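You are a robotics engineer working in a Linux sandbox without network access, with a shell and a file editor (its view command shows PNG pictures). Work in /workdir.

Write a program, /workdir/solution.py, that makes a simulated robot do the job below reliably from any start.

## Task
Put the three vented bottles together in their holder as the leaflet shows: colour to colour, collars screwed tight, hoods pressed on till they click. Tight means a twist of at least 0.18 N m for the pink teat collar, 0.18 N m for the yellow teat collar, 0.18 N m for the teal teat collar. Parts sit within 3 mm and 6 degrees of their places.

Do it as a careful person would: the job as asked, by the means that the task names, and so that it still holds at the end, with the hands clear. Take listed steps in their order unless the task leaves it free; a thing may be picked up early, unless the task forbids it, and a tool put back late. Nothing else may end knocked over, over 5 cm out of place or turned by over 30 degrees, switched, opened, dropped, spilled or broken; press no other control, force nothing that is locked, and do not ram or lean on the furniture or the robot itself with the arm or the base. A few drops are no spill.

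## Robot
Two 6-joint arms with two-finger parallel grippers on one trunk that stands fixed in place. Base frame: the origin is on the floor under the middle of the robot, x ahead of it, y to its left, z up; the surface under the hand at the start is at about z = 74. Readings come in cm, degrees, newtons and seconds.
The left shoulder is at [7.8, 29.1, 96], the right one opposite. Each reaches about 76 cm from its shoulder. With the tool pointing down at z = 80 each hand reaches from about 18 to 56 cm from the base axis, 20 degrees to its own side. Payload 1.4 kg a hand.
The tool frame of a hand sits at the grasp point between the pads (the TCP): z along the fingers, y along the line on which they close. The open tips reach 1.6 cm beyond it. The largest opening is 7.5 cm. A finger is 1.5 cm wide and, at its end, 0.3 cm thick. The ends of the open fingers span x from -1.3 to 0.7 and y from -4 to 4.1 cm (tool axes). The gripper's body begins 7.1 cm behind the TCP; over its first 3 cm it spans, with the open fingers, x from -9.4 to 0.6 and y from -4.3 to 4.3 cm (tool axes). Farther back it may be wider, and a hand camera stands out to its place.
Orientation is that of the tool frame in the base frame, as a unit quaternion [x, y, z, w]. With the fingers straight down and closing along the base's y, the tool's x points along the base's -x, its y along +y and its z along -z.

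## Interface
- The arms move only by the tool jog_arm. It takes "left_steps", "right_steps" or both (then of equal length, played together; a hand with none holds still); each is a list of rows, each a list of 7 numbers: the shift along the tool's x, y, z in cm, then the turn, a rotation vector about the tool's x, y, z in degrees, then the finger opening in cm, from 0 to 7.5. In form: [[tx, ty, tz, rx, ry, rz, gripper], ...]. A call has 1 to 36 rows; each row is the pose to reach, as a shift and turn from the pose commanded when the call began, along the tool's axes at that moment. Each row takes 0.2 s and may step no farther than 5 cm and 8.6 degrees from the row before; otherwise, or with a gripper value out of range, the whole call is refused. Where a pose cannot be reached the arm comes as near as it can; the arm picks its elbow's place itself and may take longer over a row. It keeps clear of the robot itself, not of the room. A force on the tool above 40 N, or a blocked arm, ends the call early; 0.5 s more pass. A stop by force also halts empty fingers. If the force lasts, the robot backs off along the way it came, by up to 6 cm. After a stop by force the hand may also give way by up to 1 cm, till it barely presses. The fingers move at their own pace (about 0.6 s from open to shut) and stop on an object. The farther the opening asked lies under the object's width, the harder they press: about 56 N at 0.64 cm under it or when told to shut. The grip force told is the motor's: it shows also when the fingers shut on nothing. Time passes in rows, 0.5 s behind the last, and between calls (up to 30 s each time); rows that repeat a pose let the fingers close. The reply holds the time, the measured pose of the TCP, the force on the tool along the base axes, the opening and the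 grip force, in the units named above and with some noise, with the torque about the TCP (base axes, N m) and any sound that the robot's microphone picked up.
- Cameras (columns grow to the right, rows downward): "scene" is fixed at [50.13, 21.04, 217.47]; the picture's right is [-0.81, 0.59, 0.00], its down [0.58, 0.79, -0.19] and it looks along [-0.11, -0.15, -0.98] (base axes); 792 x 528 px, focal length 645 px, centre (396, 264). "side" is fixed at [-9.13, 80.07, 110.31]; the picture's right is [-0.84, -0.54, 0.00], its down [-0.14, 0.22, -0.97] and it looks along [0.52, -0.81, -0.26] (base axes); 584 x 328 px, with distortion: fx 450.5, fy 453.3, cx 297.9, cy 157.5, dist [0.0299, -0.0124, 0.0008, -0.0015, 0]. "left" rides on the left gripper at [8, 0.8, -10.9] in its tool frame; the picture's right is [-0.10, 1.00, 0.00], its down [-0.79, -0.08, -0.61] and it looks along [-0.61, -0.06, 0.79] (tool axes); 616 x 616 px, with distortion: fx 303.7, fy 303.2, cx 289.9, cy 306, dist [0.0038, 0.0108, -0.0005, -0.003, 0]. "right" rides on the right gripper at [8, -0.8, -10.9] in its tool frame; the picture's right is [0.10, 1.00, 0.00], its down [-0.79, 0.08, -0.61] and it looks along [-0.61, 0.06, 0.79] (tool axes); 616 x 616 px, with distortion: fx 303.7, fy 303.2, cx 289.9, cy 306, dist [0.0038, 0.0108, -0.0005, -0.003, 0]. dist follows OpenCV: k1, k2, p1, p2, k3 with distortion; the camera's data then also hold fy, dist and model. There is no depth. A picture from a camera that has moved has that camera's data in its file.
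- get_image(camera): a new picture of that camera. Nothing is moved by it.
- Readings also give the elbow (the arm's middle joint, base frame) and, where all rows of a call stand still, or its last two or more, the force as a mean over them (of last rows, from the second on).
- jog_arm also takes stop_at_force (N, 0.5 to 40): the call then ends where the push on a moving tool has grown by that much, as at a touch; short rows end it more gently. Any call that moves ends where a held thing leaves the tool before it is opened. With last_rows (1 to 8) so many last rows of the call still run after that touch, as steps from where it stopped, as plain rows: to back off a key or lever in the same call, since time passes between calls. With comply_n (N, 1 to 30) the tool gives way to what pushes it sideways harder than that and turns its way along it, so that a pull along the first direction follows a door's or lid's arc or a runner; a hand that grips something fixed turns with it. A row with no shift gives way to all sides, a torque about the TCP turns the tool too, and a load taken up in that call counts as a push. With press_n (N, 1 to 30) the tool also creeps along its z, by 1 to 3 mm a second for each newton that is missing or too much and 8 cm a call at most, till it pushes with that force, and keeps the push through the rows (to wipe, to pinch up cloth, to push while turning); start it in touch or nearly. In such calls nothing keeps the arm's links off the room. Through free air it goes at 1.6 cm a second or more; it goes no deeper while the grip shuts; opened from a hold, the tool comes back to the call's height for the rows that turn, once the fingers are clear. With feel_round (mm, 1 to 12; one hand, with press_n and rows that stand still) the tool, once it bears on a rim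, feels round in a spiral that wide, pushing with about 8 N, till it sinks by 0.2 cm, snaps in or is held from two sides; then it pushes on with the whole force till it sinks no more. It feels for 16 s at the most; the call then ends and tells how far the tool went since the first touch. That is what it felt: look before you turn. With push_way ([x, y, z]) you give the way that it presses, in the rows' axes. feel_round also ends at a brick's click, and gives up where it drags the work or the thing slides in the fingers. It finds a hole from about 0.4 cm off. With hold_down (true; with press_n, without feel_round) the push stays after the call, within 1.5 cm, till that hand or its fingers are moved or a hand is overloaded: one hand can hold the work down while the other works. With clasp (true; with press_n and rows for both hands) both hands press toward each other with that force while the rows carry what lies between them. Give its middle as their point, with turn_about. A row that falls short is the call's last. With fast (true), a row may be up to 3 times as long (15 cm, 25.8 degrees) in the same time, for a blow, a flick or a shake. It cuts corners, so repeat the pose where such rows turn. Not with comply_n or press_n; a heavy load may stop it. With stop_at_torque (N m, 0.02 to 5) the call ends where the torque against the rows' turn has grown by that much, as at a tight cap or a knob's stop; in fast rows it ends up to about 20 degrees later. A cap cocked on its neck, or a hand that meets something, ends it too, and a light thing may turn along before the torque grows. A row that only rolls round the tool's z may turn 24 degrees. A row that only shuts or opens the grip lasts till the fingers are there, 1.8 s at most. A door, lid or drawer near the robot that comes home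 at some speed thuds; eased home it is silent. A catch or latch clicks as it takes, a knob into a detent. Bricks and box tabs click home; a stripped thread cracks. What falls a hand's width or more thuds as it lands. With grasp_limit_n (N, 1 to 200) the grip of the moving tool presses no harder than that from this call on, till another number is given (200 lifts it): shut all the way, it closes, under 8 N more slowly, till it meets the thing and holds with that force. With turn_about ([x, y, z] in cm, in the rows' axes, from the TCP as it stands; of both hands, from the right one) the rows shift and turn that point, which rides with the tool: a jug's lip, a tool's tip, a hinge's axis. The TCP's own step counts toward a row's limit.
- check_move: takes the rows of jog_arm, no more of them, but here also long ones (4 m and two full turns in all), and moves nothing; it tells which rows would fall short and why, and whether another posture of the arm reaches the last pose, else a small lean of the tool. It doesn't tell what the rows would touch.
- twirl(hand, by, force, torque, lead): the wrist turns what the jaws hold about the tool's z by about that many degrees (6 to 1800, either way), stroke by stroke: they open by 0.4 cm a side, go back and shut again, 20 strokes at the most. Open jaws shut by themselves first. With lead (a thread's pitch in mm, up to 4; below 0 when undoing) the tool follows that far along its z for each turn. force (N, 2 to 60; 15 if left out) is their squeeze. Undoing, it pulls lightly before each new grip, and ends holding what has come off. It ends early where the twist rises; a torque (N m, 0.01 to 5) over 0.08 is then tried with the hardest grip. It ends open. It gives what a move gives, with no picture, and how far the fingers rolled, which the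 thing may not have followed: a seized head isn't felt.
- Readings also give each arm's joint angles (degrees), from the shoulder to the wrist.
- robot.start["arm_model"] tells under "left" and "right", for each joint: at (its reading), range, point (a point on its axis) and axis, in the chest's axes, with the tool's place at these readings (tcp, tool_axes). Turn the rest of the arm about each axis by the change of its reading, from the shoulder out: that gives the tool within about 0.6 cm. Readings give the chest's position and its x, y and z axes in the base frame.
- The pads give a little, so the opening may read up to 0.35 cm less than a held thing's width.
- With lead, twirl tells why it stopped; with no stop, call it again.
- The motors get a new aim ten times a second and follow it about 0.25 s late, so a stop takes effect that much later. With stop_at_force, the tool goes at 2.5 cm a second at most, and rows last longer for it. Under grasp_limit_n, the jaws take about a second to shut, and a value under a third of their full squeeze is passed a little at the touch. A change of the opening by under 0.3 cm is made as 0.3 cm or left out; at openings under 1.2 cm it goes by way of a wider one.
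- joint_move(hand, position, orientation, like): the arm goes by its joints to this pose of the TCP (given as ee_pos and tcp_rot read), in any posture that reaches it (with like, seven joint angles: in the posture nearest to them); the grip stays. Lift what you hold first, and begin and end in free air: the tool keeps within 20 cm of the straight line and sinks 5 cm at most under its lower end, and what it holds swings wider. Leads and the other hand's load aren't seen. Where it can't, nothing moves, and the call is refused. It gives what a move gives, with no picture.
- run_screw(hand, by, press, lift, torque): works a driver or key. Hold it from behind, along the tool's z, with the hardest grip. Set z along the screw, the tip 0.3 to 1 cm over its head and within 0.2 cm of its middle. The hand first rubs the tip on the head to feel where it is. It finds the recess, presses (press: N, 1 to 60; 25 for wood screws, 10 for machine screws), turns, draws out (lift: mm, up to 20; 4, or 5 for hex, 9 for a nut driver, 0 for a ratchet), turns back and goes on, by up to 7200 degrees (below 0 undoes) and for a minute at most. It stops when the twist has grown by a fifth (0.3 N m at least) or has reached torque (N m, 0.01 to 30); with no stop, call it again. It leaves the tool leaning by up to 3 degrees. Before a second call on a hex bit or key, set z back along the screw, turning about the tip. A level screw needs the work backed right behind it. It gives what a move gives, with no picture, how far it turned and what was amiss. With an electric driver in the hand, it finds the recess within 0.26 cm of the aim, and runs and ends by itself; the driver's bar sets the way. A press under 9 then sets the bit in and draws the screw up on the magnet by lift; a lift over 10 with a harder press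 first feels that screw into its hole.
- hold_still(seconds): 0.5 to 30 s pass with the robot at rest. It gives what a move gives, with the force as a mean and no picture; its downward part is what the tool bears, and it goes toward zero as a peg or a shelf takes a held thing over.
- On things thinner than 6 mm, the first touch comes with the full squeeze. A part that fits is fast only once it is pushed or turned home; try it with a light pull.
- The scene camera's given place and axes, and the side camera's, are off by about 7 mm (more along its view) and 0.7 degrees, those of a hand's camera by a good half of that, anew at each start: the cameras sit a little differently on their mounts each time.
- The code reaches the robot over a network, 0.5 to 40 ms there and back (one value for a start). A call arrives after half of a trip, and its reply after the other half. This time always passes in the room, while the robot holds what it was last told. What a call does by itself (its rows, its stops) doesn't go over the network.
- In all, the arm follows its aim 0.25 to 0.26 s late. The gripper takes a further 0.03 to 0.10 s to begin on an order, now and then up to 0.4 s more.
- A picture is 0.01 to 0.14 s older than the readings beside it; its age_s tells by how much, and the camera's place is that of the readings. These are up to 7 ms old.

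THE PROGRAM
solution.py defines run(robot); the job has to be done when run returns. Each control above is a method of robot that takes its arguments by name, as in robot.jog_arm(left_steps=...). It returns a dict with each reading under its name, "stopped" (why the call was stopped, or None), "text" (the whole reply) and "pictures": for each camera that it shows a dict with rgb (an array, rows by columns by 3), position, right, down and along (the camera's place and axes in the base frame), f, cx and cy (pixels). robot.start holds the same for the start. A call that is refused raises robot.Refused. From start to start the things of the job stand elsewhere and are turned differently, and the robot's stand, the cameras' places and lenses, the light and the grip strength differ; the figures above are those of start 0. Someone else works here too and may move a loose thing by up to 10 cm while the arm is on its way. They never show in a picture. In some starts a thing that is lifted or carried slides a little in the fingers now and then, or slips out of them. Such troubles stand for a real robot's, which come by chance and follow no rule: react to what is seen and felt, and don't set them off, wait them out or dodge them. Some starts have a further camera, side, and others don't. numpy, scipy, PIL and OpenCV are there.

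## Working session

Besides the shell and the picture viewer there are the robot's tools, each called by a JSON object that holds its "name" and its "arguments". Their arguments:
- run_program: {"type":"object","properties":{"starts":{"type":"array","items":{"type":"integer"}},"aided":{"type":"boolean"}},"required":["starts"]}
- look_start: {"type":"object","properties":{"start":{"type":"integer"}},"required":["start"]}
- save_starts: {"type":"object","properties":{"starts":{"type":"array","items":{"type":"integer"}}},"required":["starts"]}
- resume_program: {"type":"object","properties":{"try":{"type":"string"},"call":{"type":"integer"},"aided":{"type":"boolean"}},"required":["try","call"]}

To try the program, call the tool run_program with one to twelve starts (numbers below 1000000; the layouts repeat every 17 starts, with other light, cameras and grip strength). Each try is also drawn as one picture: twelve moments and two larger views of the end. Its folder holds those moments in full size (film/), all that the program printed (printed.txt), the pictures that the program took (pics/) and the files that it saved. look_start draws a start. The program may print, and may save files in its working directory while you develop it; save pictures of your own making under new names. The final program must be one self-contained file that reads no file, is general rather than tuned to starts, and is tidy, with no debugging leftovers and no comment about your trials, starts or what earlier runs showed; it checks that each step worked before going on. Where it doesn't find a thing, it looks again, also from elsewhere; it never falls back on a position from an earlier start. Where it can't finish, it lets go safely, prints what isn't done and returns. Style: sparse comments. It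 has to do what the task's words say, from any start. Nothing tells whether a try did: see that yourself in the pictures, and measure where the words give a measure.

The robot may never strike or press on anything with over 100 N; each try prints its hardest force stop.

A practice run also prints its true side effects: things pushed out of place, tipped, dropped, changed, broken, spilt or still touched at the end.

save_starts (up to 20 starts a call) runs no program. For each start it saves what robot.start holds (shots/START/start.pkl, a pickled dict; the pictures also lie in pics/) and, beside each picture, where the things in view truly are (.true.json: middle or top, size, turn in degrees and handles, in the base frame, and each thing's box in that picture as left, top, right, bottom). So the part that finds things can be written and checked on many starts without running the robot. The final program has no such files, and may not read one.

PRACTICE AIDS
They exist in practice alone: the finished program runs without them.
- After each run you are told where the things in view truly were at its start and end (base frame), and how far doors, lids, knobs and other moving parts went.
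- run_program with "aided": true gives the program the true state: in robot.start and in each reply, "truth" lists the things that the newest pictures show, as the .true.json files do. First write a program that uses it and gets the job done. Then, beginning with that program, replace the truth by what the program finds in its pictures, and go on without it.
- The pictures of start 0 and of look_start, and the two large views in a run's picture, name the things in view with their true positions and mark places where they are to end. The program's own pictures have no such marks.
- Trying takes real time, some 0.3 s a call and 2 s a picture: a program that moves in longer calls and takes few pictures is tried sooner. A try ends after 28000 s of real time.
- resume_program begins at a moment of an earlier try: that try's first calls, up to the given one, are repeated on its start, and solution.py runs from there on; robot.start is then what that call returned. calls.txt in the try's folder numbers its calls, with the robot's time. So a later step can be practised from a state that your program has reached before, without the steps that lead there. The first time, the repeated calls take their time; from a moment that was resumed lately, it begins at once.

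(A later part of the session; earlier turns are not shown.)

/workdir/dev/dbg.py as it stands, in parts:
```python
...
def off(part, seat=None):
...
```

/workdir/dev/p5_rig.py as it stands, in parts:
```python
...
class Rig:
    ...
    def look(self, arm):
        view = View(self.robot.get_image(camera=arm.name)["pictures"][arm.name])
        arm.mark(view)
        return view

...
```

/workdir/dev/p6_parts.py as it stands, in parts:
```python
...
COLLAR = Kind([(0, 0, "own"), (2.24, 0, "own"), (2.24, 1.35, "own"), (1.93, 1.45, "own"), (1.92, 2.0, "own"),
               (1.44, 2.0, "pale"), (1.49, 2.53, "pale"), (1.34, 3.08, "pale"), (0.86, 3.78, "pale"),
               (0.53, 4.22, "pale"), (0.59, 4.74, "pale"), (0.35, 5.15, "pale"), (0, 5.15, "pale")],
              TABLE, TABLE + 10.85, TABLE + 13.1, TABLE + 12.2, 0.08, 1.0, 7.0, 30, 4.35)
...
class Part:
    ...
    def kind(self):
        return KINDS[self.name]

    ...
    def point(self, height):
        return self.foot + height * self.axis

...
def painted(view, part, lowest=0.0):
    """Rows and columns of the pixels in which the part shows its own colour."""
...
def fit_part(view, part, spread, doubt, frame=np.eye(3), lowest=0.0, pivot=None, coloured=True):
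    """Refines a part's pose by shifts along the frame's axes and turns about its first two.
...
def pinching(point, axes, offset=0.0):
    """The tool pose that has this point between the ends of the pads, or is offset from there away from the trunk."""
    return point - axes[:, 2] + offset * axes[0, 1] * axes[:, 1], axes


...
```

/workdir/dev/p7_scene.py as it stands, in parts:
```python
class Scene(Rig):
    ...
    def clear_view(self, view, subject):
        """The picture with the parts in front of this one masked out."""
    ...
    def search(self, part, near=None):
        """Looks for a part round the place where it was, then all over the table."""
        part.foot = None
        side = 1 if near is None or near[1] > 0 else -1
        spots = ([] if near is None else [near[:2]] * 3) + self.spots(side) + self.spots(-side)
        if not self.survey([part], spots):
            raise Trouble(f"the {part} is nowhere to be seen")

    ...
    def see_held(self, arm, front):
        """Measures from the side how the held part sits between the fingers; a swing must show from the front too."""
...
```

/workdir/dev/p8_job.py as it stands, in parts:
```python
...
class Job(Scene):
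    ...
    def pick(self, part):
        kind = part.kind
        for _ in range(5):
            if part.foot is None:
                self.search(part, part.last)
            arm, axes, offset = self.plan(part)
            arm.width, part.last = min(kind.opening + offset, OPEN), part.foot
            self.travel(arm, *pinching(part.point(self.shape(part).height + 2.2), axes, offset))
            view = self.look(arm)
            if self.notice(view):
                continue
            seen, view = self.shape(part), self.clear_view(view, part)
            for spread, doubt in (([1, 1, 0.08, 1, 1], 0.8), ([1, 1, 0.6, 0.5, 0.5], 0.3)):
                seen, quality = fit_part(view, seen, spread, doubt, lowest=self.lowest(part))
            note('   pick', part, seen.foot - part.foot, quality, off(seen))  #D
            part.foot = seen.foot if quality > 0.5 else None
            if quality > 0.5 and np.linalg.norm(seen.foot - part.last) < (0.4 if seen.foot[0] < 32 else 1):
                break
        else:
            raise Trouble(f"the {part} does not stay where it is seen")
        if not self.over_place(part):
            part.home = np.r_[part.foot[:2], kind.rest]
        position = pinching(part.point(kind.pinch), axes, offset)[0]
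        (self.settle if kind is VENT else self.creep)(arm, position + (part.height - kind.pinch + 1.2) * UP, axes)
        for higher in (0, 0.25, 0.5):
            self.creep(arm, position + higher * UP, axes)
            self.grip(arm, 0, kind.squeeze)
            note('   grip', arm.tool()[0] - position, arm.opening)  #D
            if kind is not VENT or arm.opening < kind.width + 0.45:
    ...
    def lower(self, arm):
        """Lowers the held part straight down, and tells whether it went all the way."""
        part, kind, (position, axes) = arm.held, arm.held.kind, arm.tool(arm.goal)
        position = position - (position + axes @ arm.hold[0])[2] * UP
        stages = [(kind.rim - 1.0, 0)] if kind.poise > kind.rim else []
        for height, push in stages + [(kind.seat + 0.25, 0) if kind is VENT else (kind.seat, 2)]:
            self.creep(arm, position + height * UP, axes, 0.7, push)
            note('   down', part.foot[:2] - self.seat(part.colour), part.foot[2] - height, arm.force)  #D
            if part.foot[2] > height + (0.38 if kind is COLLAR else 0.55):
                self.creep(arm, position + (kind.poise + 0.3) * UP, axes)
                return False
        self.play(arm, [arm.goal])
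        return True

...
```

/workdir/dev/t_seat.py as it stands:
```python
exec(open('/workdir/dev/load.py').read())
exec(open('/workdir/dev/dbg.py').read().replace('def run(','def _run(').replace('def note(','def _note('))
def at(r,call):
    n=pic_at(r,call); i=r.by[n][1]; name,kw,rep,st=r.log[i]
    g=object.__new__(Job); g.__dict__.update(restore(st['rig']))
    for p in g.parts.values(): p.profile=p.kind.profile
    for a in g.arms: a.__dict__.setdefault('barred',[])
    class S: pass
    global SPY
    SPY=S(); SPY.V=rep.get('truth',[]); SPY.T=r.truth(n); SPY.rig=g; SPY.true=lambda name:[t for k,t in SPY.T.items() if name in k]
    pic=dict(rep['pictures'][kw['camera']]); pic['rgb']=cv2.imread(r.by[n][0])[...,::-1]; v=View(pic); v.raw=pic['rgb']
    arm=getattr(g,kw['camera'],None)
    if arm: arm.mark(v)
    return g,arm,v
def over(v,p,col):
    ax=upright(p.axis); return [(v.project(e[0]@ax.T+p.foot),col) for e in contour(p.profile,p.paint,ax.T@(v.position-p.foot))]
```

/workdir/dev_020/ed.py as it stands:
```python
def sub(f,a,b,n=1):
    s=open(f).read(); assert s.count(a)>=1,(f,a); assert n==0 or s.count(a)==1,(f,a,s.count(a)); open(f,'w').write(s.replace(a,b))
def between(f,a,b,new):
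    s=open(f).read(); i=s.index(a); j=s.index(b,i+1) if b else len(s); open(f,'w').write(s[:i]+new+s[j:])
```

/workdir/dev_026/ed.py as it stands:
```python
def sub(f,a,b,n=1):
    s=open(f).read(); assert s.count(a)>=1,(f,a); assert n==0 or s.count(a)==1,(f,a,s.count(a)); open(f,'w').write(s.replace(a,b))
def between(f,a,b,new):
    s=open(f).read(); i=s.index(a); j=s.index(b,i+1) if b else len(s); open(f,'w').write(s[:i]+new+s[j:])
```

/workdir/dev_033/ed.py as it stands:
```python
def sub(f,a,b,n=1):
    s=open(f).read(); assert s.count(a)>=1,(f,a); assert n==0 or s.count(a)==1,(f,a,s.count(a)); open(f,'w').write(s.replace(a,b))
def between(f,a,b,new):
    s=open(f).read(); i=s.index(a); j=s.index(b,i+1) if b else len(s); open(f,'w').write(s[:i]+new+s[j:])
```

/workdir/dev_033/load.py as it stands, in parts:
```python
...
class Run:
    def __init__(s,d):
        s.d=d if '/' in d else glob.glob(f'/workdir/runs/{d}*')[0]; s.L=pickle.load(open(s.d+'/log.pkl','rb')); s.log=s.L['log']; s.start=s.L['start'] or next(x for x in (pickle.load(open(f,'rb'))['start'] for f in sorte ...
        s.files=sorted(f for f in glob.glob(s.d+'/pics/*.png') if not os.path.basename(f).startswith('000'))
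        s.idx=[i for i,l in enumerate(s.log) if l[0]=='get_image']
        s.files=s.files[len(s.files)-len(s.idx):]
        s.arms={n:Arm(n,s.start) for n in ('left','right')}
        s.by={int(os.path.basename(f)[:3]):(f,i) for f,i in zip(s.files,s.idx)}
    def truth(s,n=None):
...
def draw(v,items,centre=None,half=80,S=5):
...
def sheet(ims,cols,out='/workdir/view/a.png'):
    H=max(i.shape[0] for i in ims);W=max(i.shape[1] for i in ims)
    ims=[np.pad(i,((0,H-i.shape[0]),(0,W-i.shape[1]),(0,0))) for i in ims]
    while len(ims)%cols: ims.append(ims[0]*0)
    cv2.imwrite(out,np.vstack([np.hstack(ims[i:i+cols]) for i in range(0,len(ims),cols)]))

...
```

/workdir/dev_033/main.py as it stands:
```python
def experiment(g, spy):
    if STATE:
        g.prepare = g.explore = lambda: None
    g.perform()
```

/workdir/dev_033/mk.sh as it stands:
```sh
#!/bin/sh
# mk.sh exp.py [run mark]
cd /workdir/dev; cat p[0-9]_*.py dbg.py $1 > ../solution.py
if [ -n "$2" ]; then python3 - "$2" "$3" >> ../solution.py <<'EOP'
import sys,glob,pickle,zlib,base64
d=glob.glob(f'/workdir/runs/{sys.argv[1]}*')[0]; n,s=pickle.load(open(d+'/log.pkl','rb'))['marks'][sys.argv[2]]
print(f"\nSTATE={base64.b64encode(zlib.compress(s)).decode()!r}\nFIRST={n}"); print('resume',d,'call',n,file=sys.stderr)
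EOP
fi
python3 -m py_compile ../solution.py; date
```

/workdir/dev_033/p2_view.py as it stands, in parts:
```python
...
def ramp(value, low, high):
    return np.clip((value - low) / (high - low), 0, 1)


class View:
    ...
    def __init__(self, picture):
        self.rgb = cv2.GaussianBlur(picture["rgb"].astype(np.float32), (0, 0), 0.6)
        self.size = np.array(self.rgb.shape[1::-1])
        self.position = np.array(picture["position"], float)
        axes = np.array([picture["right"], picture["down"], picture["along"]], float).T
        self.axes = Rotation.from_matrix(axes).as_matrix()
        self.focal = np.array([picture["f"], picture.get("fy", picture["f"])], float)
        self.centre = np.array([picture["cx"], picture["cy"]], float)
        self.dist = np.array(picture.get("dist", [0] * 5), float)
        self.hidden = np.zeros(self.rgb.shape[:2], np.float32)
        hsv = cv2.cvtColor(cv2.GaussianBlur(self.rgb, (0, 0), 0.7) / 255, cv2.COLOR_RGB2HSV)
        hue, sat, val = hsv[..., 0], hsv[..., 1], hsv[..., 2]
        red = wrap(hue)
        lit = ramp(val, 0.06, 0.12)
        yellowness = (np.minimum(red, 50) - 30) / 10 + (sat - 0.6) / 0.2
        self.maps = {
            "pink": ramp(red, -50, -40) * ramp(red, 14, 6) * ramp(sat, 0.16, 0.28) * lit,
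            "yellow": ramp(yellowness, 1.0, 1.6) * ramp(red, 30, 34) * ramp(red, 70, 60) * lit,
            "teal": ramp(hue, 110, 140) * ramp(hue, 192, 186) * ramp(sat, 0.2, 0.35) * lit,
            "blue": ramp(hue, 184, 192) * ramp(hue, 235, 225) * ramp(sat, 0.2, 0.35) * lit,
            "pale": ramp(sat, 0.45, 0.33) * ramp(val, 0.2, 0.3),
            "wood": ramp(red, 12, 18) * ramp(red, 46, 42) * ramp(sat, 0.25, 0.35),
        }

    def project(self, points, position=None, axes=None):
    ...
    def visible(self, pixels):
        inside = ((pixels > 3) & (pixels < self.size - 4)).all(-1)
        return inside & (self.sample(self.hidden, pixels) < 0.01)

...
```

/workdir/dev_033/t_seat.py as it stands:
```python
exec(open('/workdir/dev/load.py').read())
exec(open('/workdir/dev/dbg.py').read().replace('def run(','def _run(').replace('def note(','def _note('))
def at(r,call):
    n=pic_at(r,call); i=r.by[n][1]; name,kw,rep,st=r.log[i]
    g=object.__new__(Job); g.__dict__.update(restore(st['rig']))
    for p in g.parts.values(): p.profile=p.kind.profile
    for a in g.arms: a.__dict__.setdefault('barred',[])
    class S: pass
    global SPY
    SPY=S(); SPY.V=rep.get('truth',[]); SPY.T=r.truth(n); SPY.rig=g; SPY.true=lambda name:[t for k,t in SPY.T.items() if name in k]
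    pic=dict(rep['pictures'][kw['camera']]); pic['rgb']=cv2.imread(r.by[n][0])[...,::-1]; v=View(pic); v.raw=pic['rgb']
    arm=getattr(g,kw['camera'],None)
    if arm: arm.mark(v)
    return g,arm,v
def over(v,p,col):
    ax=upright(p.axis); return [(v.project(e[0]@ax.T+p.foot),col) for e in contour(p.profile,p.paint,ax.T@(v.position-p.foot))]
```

View /workdir/runs/036_start77/film.png

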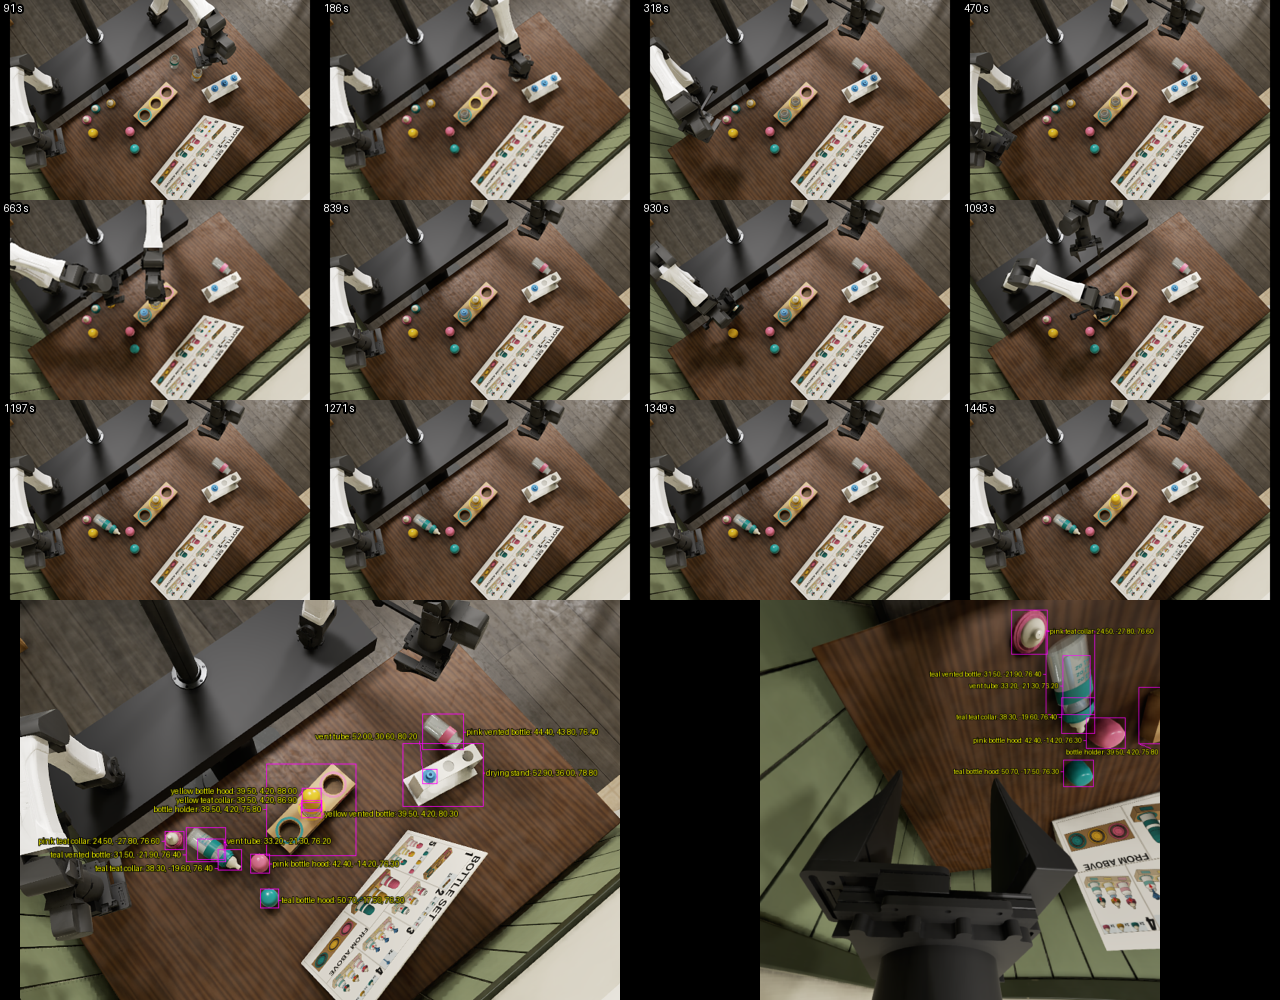

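```bash
cd /workdir/runs/036_start77; sed -n '1139,1228p' notes.txt | grep -v "settle\| at [a-z]* hood\| at pink" | cut -c1-190 | head -60; echo ......; sed -n '1310,1346p' notes.txt | grep -v settle | cut -c1-200
```

```text
[597] MARK install collar teal
[597]    plan teal collar right [10.54 92.69 35.    1.  ] 31.69 17.76
[598]       way left [ 28.  40. 101.] 101 [(0.0)]
[600]       way right [ 22.15 -21.2   82.17] 105 [(0.4), (0.4), (0.0)]
[602]    pick teal collar [-0.18 -0.04  0.09] 0.29 ERR [0.06 0.08 0.07] tilt 0
[604]       way right [ 27. -31. 101.] 105 [(0.4), (0.4), (0.0)]
[606]       at vent for the pink bottle [50.4 31.1 75.2] [(0.51)] ERR [-0.13  0.26  0.02] tilt 0
[606]       at teal collar None [(0.55)] 
[607]       way right [ 28. -40. 101.] 101 [(0.0)]
[609]       way left [ 27.  -4. 101.] 101 [(0.0)]
[611]       at vent for the pink bottle [50.4 31.1 75.2] [(0.51)] ERR [-0.13  0.26  0.02] tilt 0
[611]       at teal collar [ 21.09 -20.94  74.  ] [(0.55), (0.78)] ERR [ 0.19 -0.16 -0.02] tilt 0
[611]    plan teal collar right [10.6 92.  35.   1. ] 31.01 17.59
[612]       way left [ 28.  40. 101.] 101 [(0.0)]
[614]       way right [ 22.1  -21.48  82.17] 105 [(0.5), (0.4), (0.0)]
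[616]    pick teal collar [-0.14  0.25  0.11] 0.36 ERR [0.07 0.09 0.08] tilt 0
[618]       way right [ 27. -31. 101.] 107 [(0.5), (0.4), (0.0), (0.0)]
[620]       at vent for the pink bottle [50.4 31.1 75.2] [(0.51)] ERR [-0.13  0.26  0.02] tilt 0
[620]       at teal collar None [(0.66)] 
[621]       way right [ 28. -40. 101.] 101 [(0.0)]
[623]       way left [ 27.  -4. 101.] 101 [(0.0)]
[625]       at vent for the pink bottle [50.4 31.1 75.2] [(0.51)] ERR [-0.13  0.26  0.02] tilt 0
[625]       at teal collar [ 21.12 -20.94  74.  ] [(0.66), (0.75)] ERR [ 0.22 -0.17 -0.02] tilt 0
[625]    plan teal collar right [10.16 91.93 35.    1.  ] 30.94 17.61
[626]       way left [ 28.  40. 101.] 101 [(0.0)]
[628]       way right [ 22.13 -21.48  82.17] 105 [(0.5), (0.4), (0.0)]
[630]    pick teal collar [-0.19  0.21  0.11] 0.36 ERR [0.05 0.06 0.08] tilt 0
[632]       way right [ 27. -31. 101.] 107 [(0.5), (0.4), (0.0), (0.0)]
[634]       at vent for the pink bottle [50.4 31.1 75.2] [(0.51)] ERR [-0.13  0.26  0.02] tilt 0
[634]       at teal collar None [(0.67)] 
[635]       way right [ 28. -40. 101.] 101 [(0.0)]
[637]       way left [ 27.  -4. 101.] 101 [(0.0)]
[639]       at vent for the pink bottle [50.4 31.1 75.2] [(0.51)] ERR [-0.13  0.26  0.02] tilt 0
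[639]       at teal collar [ 21.07 -20.89  74.  ] [(0.67), (0.79)] ERR [ 0.18 -0.11 -0.02] tilt 0
[639]    plan teal collar right [10.89 92.17 35.    1.  ] 31.18 17.6
[640]       way left [ 28.  40. 101.] 101 [(0.0)]
[642]       way right [ 22.09 -21.42  82.17] 105 [(0.5), (0.4), (0.0)]
[644]    pick teal collar [-0.1   0.19  0.13] 0.41 ERR [0.09 0.09 0.1 ] tilt 0
[646]       way right [ 27. -31. 101.] 107 [(0.5), (0.4), (0.0), (0.0)]
[648]       at vent for the pink bottle [50.4 31.1 75.2] [(0.51)] ERR [-0.13  0.26  0.02] tilt 0
[648]       at teal collar None [(0.66)] 
[649]       way right [ 28. -40. 101.] 101 [(0.0)]
[651]       way left [ 27.  -4. 101.] 101 [(0.0)]
[653]       at vent for the pink bottle [50.4 31.1 75.2] [(0.51)] ERR [-0.13  0.26  0.02] tilt 0
[653]       at teal collar [ 21.09 -20.91  74.  ] [(0.66), (0.81)] ERR [ 0.2  -0.13 -0.02] tilt 0
[653]    plan teal collar right [10.53 92.08 35.    1.  ] 31.09 17.61
[654]       way left [ 28.  40. 101.] 101 [(0.0)]
[656]       way right [ 22.11 -21.44  82.17] 105 [(0.5), (0.4), (0.0)]
[658]    pick teal collar [-0.16  0.22  0.09] 0.39 ERR [0.05 0.11 0.07] tilt 0
[658] TROUBLE the teal collar does not stay where it is seen
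......
[739]       stack teal [ 0.16 -0.11 -0.08] [-0.  0.  1.] 0.76 ERR [ 0.15 -0.13 -0.09] tilt 0
[739]       held teal collar [ 0.11  0.   -0.  ] [-0.    0.32] [1.14, 1.07, 0.56, 1.03, 0.66, 0.53, 0.26] ERR [-0.01  0.11  0.01] tilt 0
[739]    over teal collar [0.1  0.02] -0.07 0.12 TRUE miss [ 0.1 -0.1] tilt 0 foot 86.1
[745]       holder [ 0.03 -0.02 -0.06] 0.91
[745]       stack teal [ 0.13  0.11 -0.03] [0. 0. 1.] 0.76 ERR [-0.02 -0.01 -0.04] tilt 0
[746]       side holder [ 0.48 -0.16  0.  ] 0.9
[746]       stack teal [ 0.16 -0.12 -0.08] [-0.  0.  1.] 0.78 ERR [ 0.15 -0.13 -0.09] tilt 0
[746]       held teal collar [0.03 0.   0.02] [0.   0.32] [1.2, 1.12, 0.58, 1.09, 0.75] ERR [ 0.06  0.09 -0.03] tilt 0
[746]    over teal collar [-0.13 -0.02] -0.01 0.11 TRUE miss [-0.2 -0.1] tilt 0 foot 86.2
[746] INJECT ('collar', 'teal') seat
[749]    down [-0.19  0.  ] 1.07 [0.5 0.6 9.7]
[751]       holder [0.04 0.02 0.02] 0.9
[751]       stack teal [-0.04  0.3   0.29] [-0.    0.02  1.  ] 0.77 ERR [ 0.02 -0.02 -0.02] tilt 2
[752]       side holder [ 0.45 -0.18  0.  ] 0.93
[752]       stack teal [ 0.38 -0.21  0.08] [-0.  0.  1.] 0.68 ERR [ 0.29 -0.13 -0.23] tilt 2
[752]       held teal collar [ 0.47 -0.01 -1.38] [0.   0.32] [0.37, 1.51] ERR [ 0.05  0.07 -0.29] tilt 2
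[752]    over teal collar [0.03 0.15] -1.26 0.58 TRUE miss [-0.1  0.2] tilt 2 foot 85.1
[754]       holder [-0.03  0.01  0.07] 0.9
[754]       stack teal [-0.04  0.03  0.06] [-0.  0.  1.] 0.33 ERR [ 0.02 -0.09 -1.75] tilt 1
[754] TROUBLE the teal place is not where it was
[755]    TRUE teal teat collar [40.7, -3.4, 89.2] yaw -6.0 tilt 1 [86.6, 91.9]
[755]  left p [ 20.78   4.55 105.26] qerr [ 0.18  0.24 -0.48  0.79 -0.47  0.03] F [ 0.  -0.7  1. ] T [ 0.04  0.03 -0.06] w 7.5 0.1
[755]  right p [38.91 -3.76 89.5 ] qerr [-0.38 -0.68 -0.66  0.96 -0.69 -0.62] F [ 0.7 -0.5  1.8] T [0.   0.03 0.08] w 4.26 28.1
[759]       way left [ 28.  40. 101.] 105 [(0.0)]
[760]       way right [ 28. -40. 101.] 101 [(0.0)]
[761]       way left [ 28.  40. 101.] 105 [(0.0)]
[763]       way right [ 28. -40. 101.] 101 [(0.0)]
[766]       way right [ 35.03 -20.34  84.51] 101 [(0.0)]
[770] MARK install collar teal
[770]    plan teal collar right [ 0.57  9.11 30.    0.  ] 18.82 31.93
[771]       way right [ 35.66 -19.86  83.19] 83 [(0.0)]
```

```bash
cd /workdir/dev; cat > t_a.py <<'E'
exec(open('/workdir/dev/t_seat.py').read())
r=Run('036_start77'); ims=[]
for call in (602,616):
    g,arm,v=at(r,call); p=g.parts['collar','teal']
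    cv=g.clear_view(v,p); seen=p
    for spread, doubt in (([1, 1, 0.08, 1, 1], 0.8), ([1, 1, 0.6, 0.5, 0.5], 0.3)):
        seen,q=fit_part(cv,seen,spread,doubt); print(q)
    patch=cv.maps['teal'][painted(cv,seen)]; print(len(patch),patch.mean())
    px=np.concatenate([o[0] for o in over(v,seen,0)]); vis=cv.visible(px); print(vis.mean())
    ims.append(draw(v,[(px[vis],(0,255,0)),(px[~vis],(0,0,255))],v.project(seen.point(2)),70,4))
sheet(ims,2)
E
python3 t_a.py; cd ../runs; python3 - <<'E'
import glob,re,numpy as np
z={}
for f in glob.glob('03[23]_*/notes.txt')+glob.glob('02[0-4]_*/notes.txt'):
    L=open(f).read().split('\n'); kind=None
    for k,l in enumerate(L):
        m=re.search(r'over (vent|\w+ \w+)',l)
        if m: kind=m[1].split()[-1]
        m=re.search(r'down \[.*?\] (\S+) \[',l)
        if m and ' down [' not in L[k+1]: z.setdefault(kind,[]).append(float(m[1]))
for k,v in z.items(): print(k,len(v),np.percentile(v,[0,50,90,97,99,100]))
E
```

```text
0.0
0.0
3981 0.0
1.0
0.0
0.0
3685 0.0
0.956989247311828
bottle 255 [-0.28   -0.02    0.07    0.1     0.1246  0.24  ]
vent 141 [-0.17   0.09   0.62   0.99   1.226  1.25 ]
collar 123 [-0.26   -0.03    0.03    0.0534  0.2048  0.58  ]
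hood 131 [-0.14   0.01   0.19   0.72   1.022  1.27 ]
```

View /workdir/view/a.png

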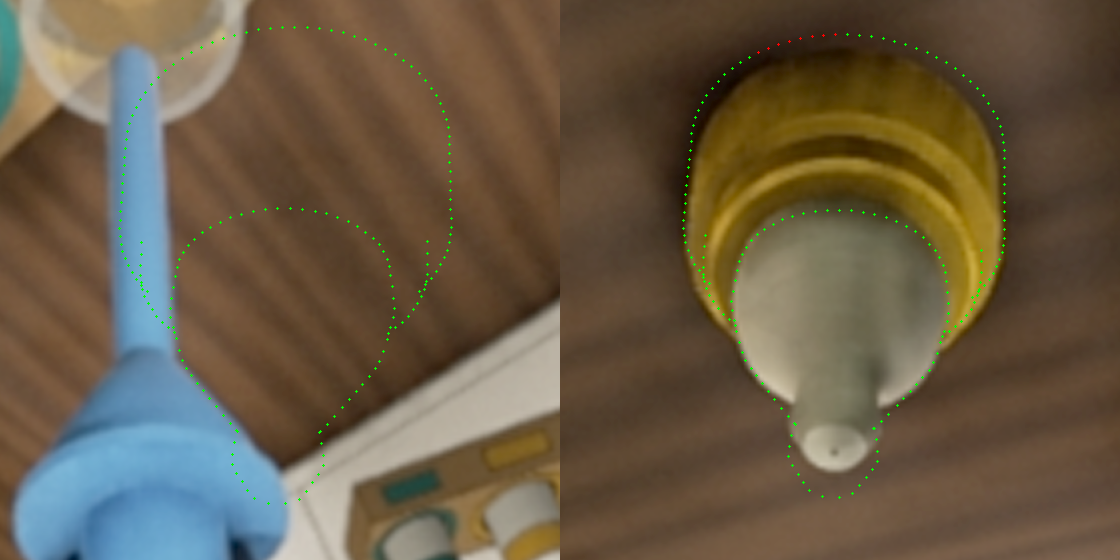

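```bash
cd /workdir/runs/036_start77; ls pics/*.png | wc -l; ls pics/*.png | sed -n '1,6p;$p'; grep -c get_image calls.txt; awk '$1<=602' calls.txt | grep -c get_image; awk '$1<=63' calls.txt | grep -c get_image;  head -3 calls.txt
```

```text
270
pics/078_left.png
pics/081_left.png
pics/090_left.png
pics/094_right.png
pics/098_left.png
pics/099_right.png
pics/997_left.png
294
172
25
1 0.1 s check_move
2 0.2 s check_move
3 0.2 s check_move
```

```bash
cd /workdir/dev; cat > t_e.py <<'E'
from ed import *
sub('load.py',"s.files=sorted(f for f in glob.glob(s.d+'/pics/*.png') if not os.path.basename(f).startswith('000'))","s.files=sorted((f for f in glob.glob(s.d+'/pics/*.png') if not os.path.basename(f).startswith('000')),key=lambda f:int(os.path.basename(f).split('_')[0]))")
sub('load.py',"int(os.path.basename(f)[:3])","int(os.path.basename(f).split('_')[0])")
E
python3 t_e.py; python3 t_a.py
```

```text
0.2926575273275375
0.28581298412857475
3958 0.2944413
0.9680851063829787
0.3577992454651863
0.35532624106253347
3838 0.35724694
1.0
```

View /workdir/view/a.png

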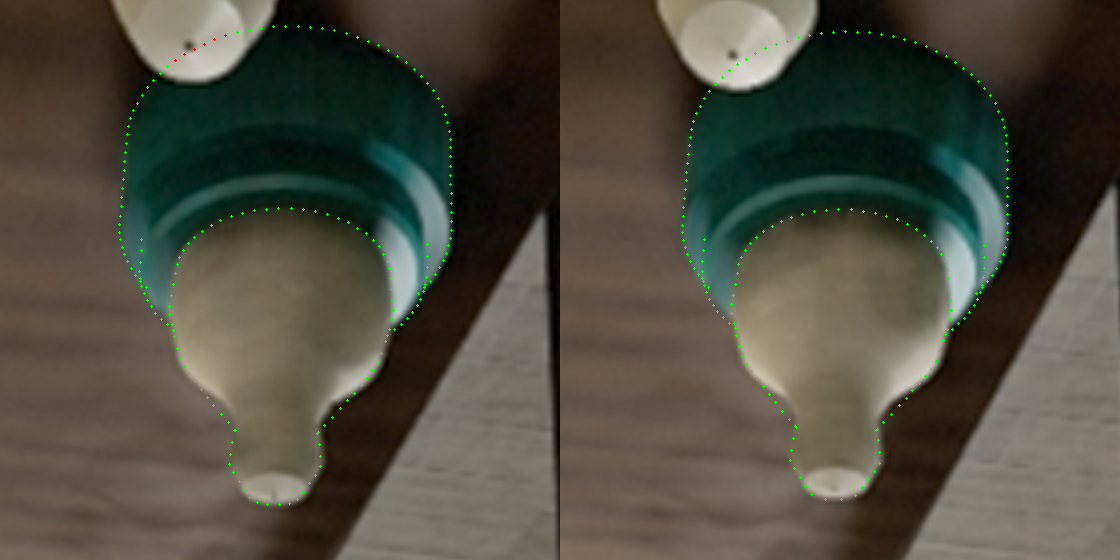

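```bash
cd /workdir/dev; cat > t_a.py <<'E'
exec(open('/workdir/dev/t_seat.py').read())
r=Run('036_start77'); ims=[]
g,arm,v=at(r,602); p=g.parts['collar','teal']
seen,q=fit_part(v,p,[1,1,.08,1,1],.8); px=painted(v,seen)
print(np.percentile(v.rgb[px],[5,25,50,75,95],axis=0))
hsv=cv2.cvtColor(cv2.GaussianBlur(v.rgb,(0,0),.7)/255,cv2.COLOR_RGB2HSV)
print(np.percentile(hsv[px],[5,25,50,75,95],axis=0))
def teal(v,lo,hi):
    hsv=cv2.cvtColor(cv2.GaussianBlur(v.rgb,(0,0),.7)/255,cv2.COLOR_RGB2HSV); hue,sat,val=hsv[...,0],hsv[...,1],hsv[...,2]
    return ramp(hue,110,140)*ramp(hue,192,186)*ramp(sat,.2,.35)*ramp(val*(sat if lo<0.04 else 1),lo,hi)
for run,call in (('036_start77',602),('036_start77',606),('033_start80',336),('033_start84',393)):
    g,arm,v=at(Run(run),call)
    for m in (None,teal(v,.06,.12),teal(v,.018,.04)):
        im=(255*(v.raw[...,::-1]/255.)**.6).astype(np.uint8) if m is None else np.dstack([m*255]*3).astype(np.uint8)
        ims.append(cv2.resize(im,(380,380),interpolation=cv2.INTER_AREA))
sheet(ims,3)
E
python3 t_a.py
```

```text
[[  0.29   6.03   3.78]
 [  1.44  11.91   7.63]
 [  2.59  18.22  12.6 ]
 [ 13.56  38.73  32.93]
 [126.29 139.91 132.37]]
[[ 69.41   0.13   0.02]
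 [153.21   0.57   0.05]
 [158.35   0.82   0.07]
 [164.35   0.89   0.15]
 [180.02   0.96   0.53]]
```

View /workdir/view/a.png

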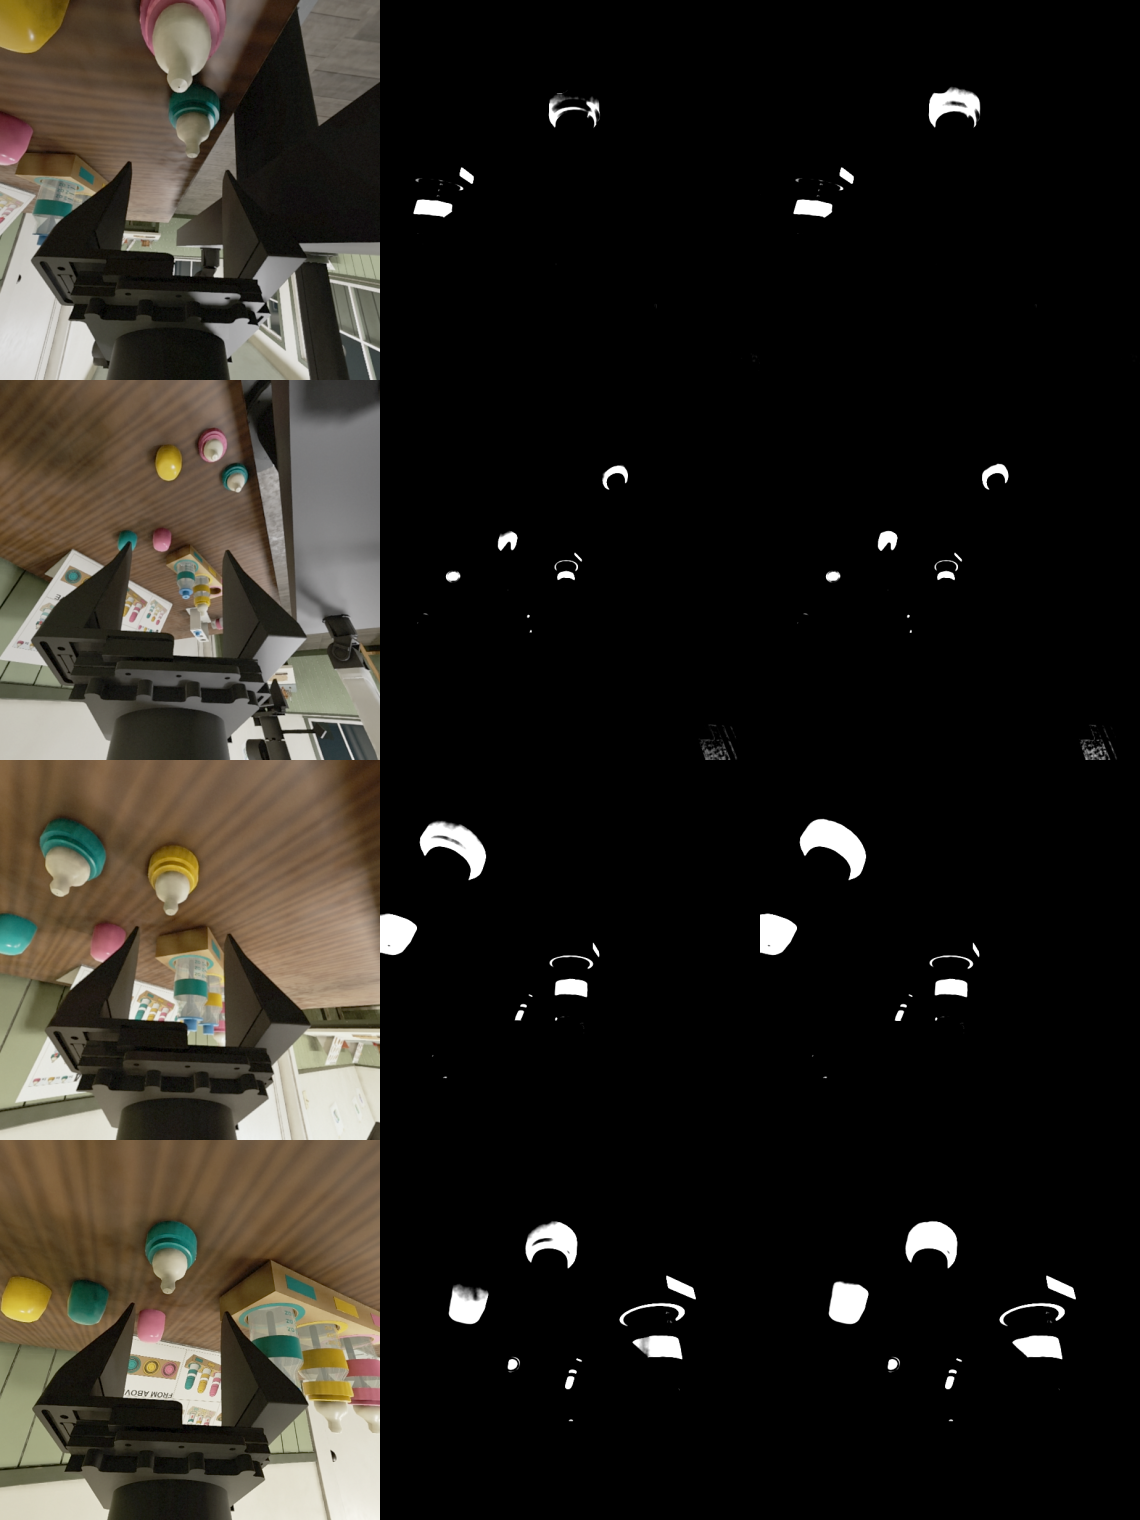

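```bash
cd /workdir/dev; cat > t_e.py <<'E'
from ed import *
f='p8_job.py'
sub('p2_view.py','ramp(hue, 192, 186) * ramp(sat, 0.2, 0.35) * lit,','ramp(hue, 192, 186) * ramp(sat, 0.2, 0.35) * ramp(sat * val, 0.018, 0.04),')
sub(f,'''        for _ in range(5):
            if part.foot is None:
''','''        for attempt in range(5):
            if part.foot is None:
''')
sub(f,'''(0.4 if seen.foot[0] < 32 else 1):
                break
''','''(0.4 if seen.foot[0] < 32 else 1):
                break
            if quality <= 0.5 and attempt:
                arm.barred.append(pinching(seen.point(kind.pinch), axes))
''')
sub(f,'''            if part.foot[2] > height + (0.38 if kind is COLLAR else 0.55):
''','''            if kind is COLLAR and part.foot[2] > height + 0.38:
                self.see_held(arm, self.look(arm))  # a collar that has met its thread would lift the bottle
            if part.foot[2] > height + (0.38 if kind is COLLAR else 0.55):
''')
E
python3 t_e.py; cat > t_a.py <<'E'
exec(open('/workdir/dev/t_seat.py').read())
r=Run('036_start77')
for call in (602,616,630):
    g,arm,v=at(r,call); p=g.parts['collar','teal']
    cv=g.clear_view(v,p); seen=p
    for spread, doubt in (([1, 1, 0.08, 1, 1], 0.8), ([1, 1, 0.6, 0.5, 0.5], 0.3)):
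        seen,q=fit_part(cv,seen,spread,doubt)
    print(q,off(seen))
E
python3 t_a.py; ./mk.sh main.py
```

```text
0.7307692307692307 ERR [0.05 0.11 0.06] tilt 0
0.6861702127659575 ERR [0.07 0.1  0.08] tilt 0
0.675531914893617 ERR [0.05 0.08 0.08] tilt 0
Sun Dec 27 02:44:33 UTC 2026
```

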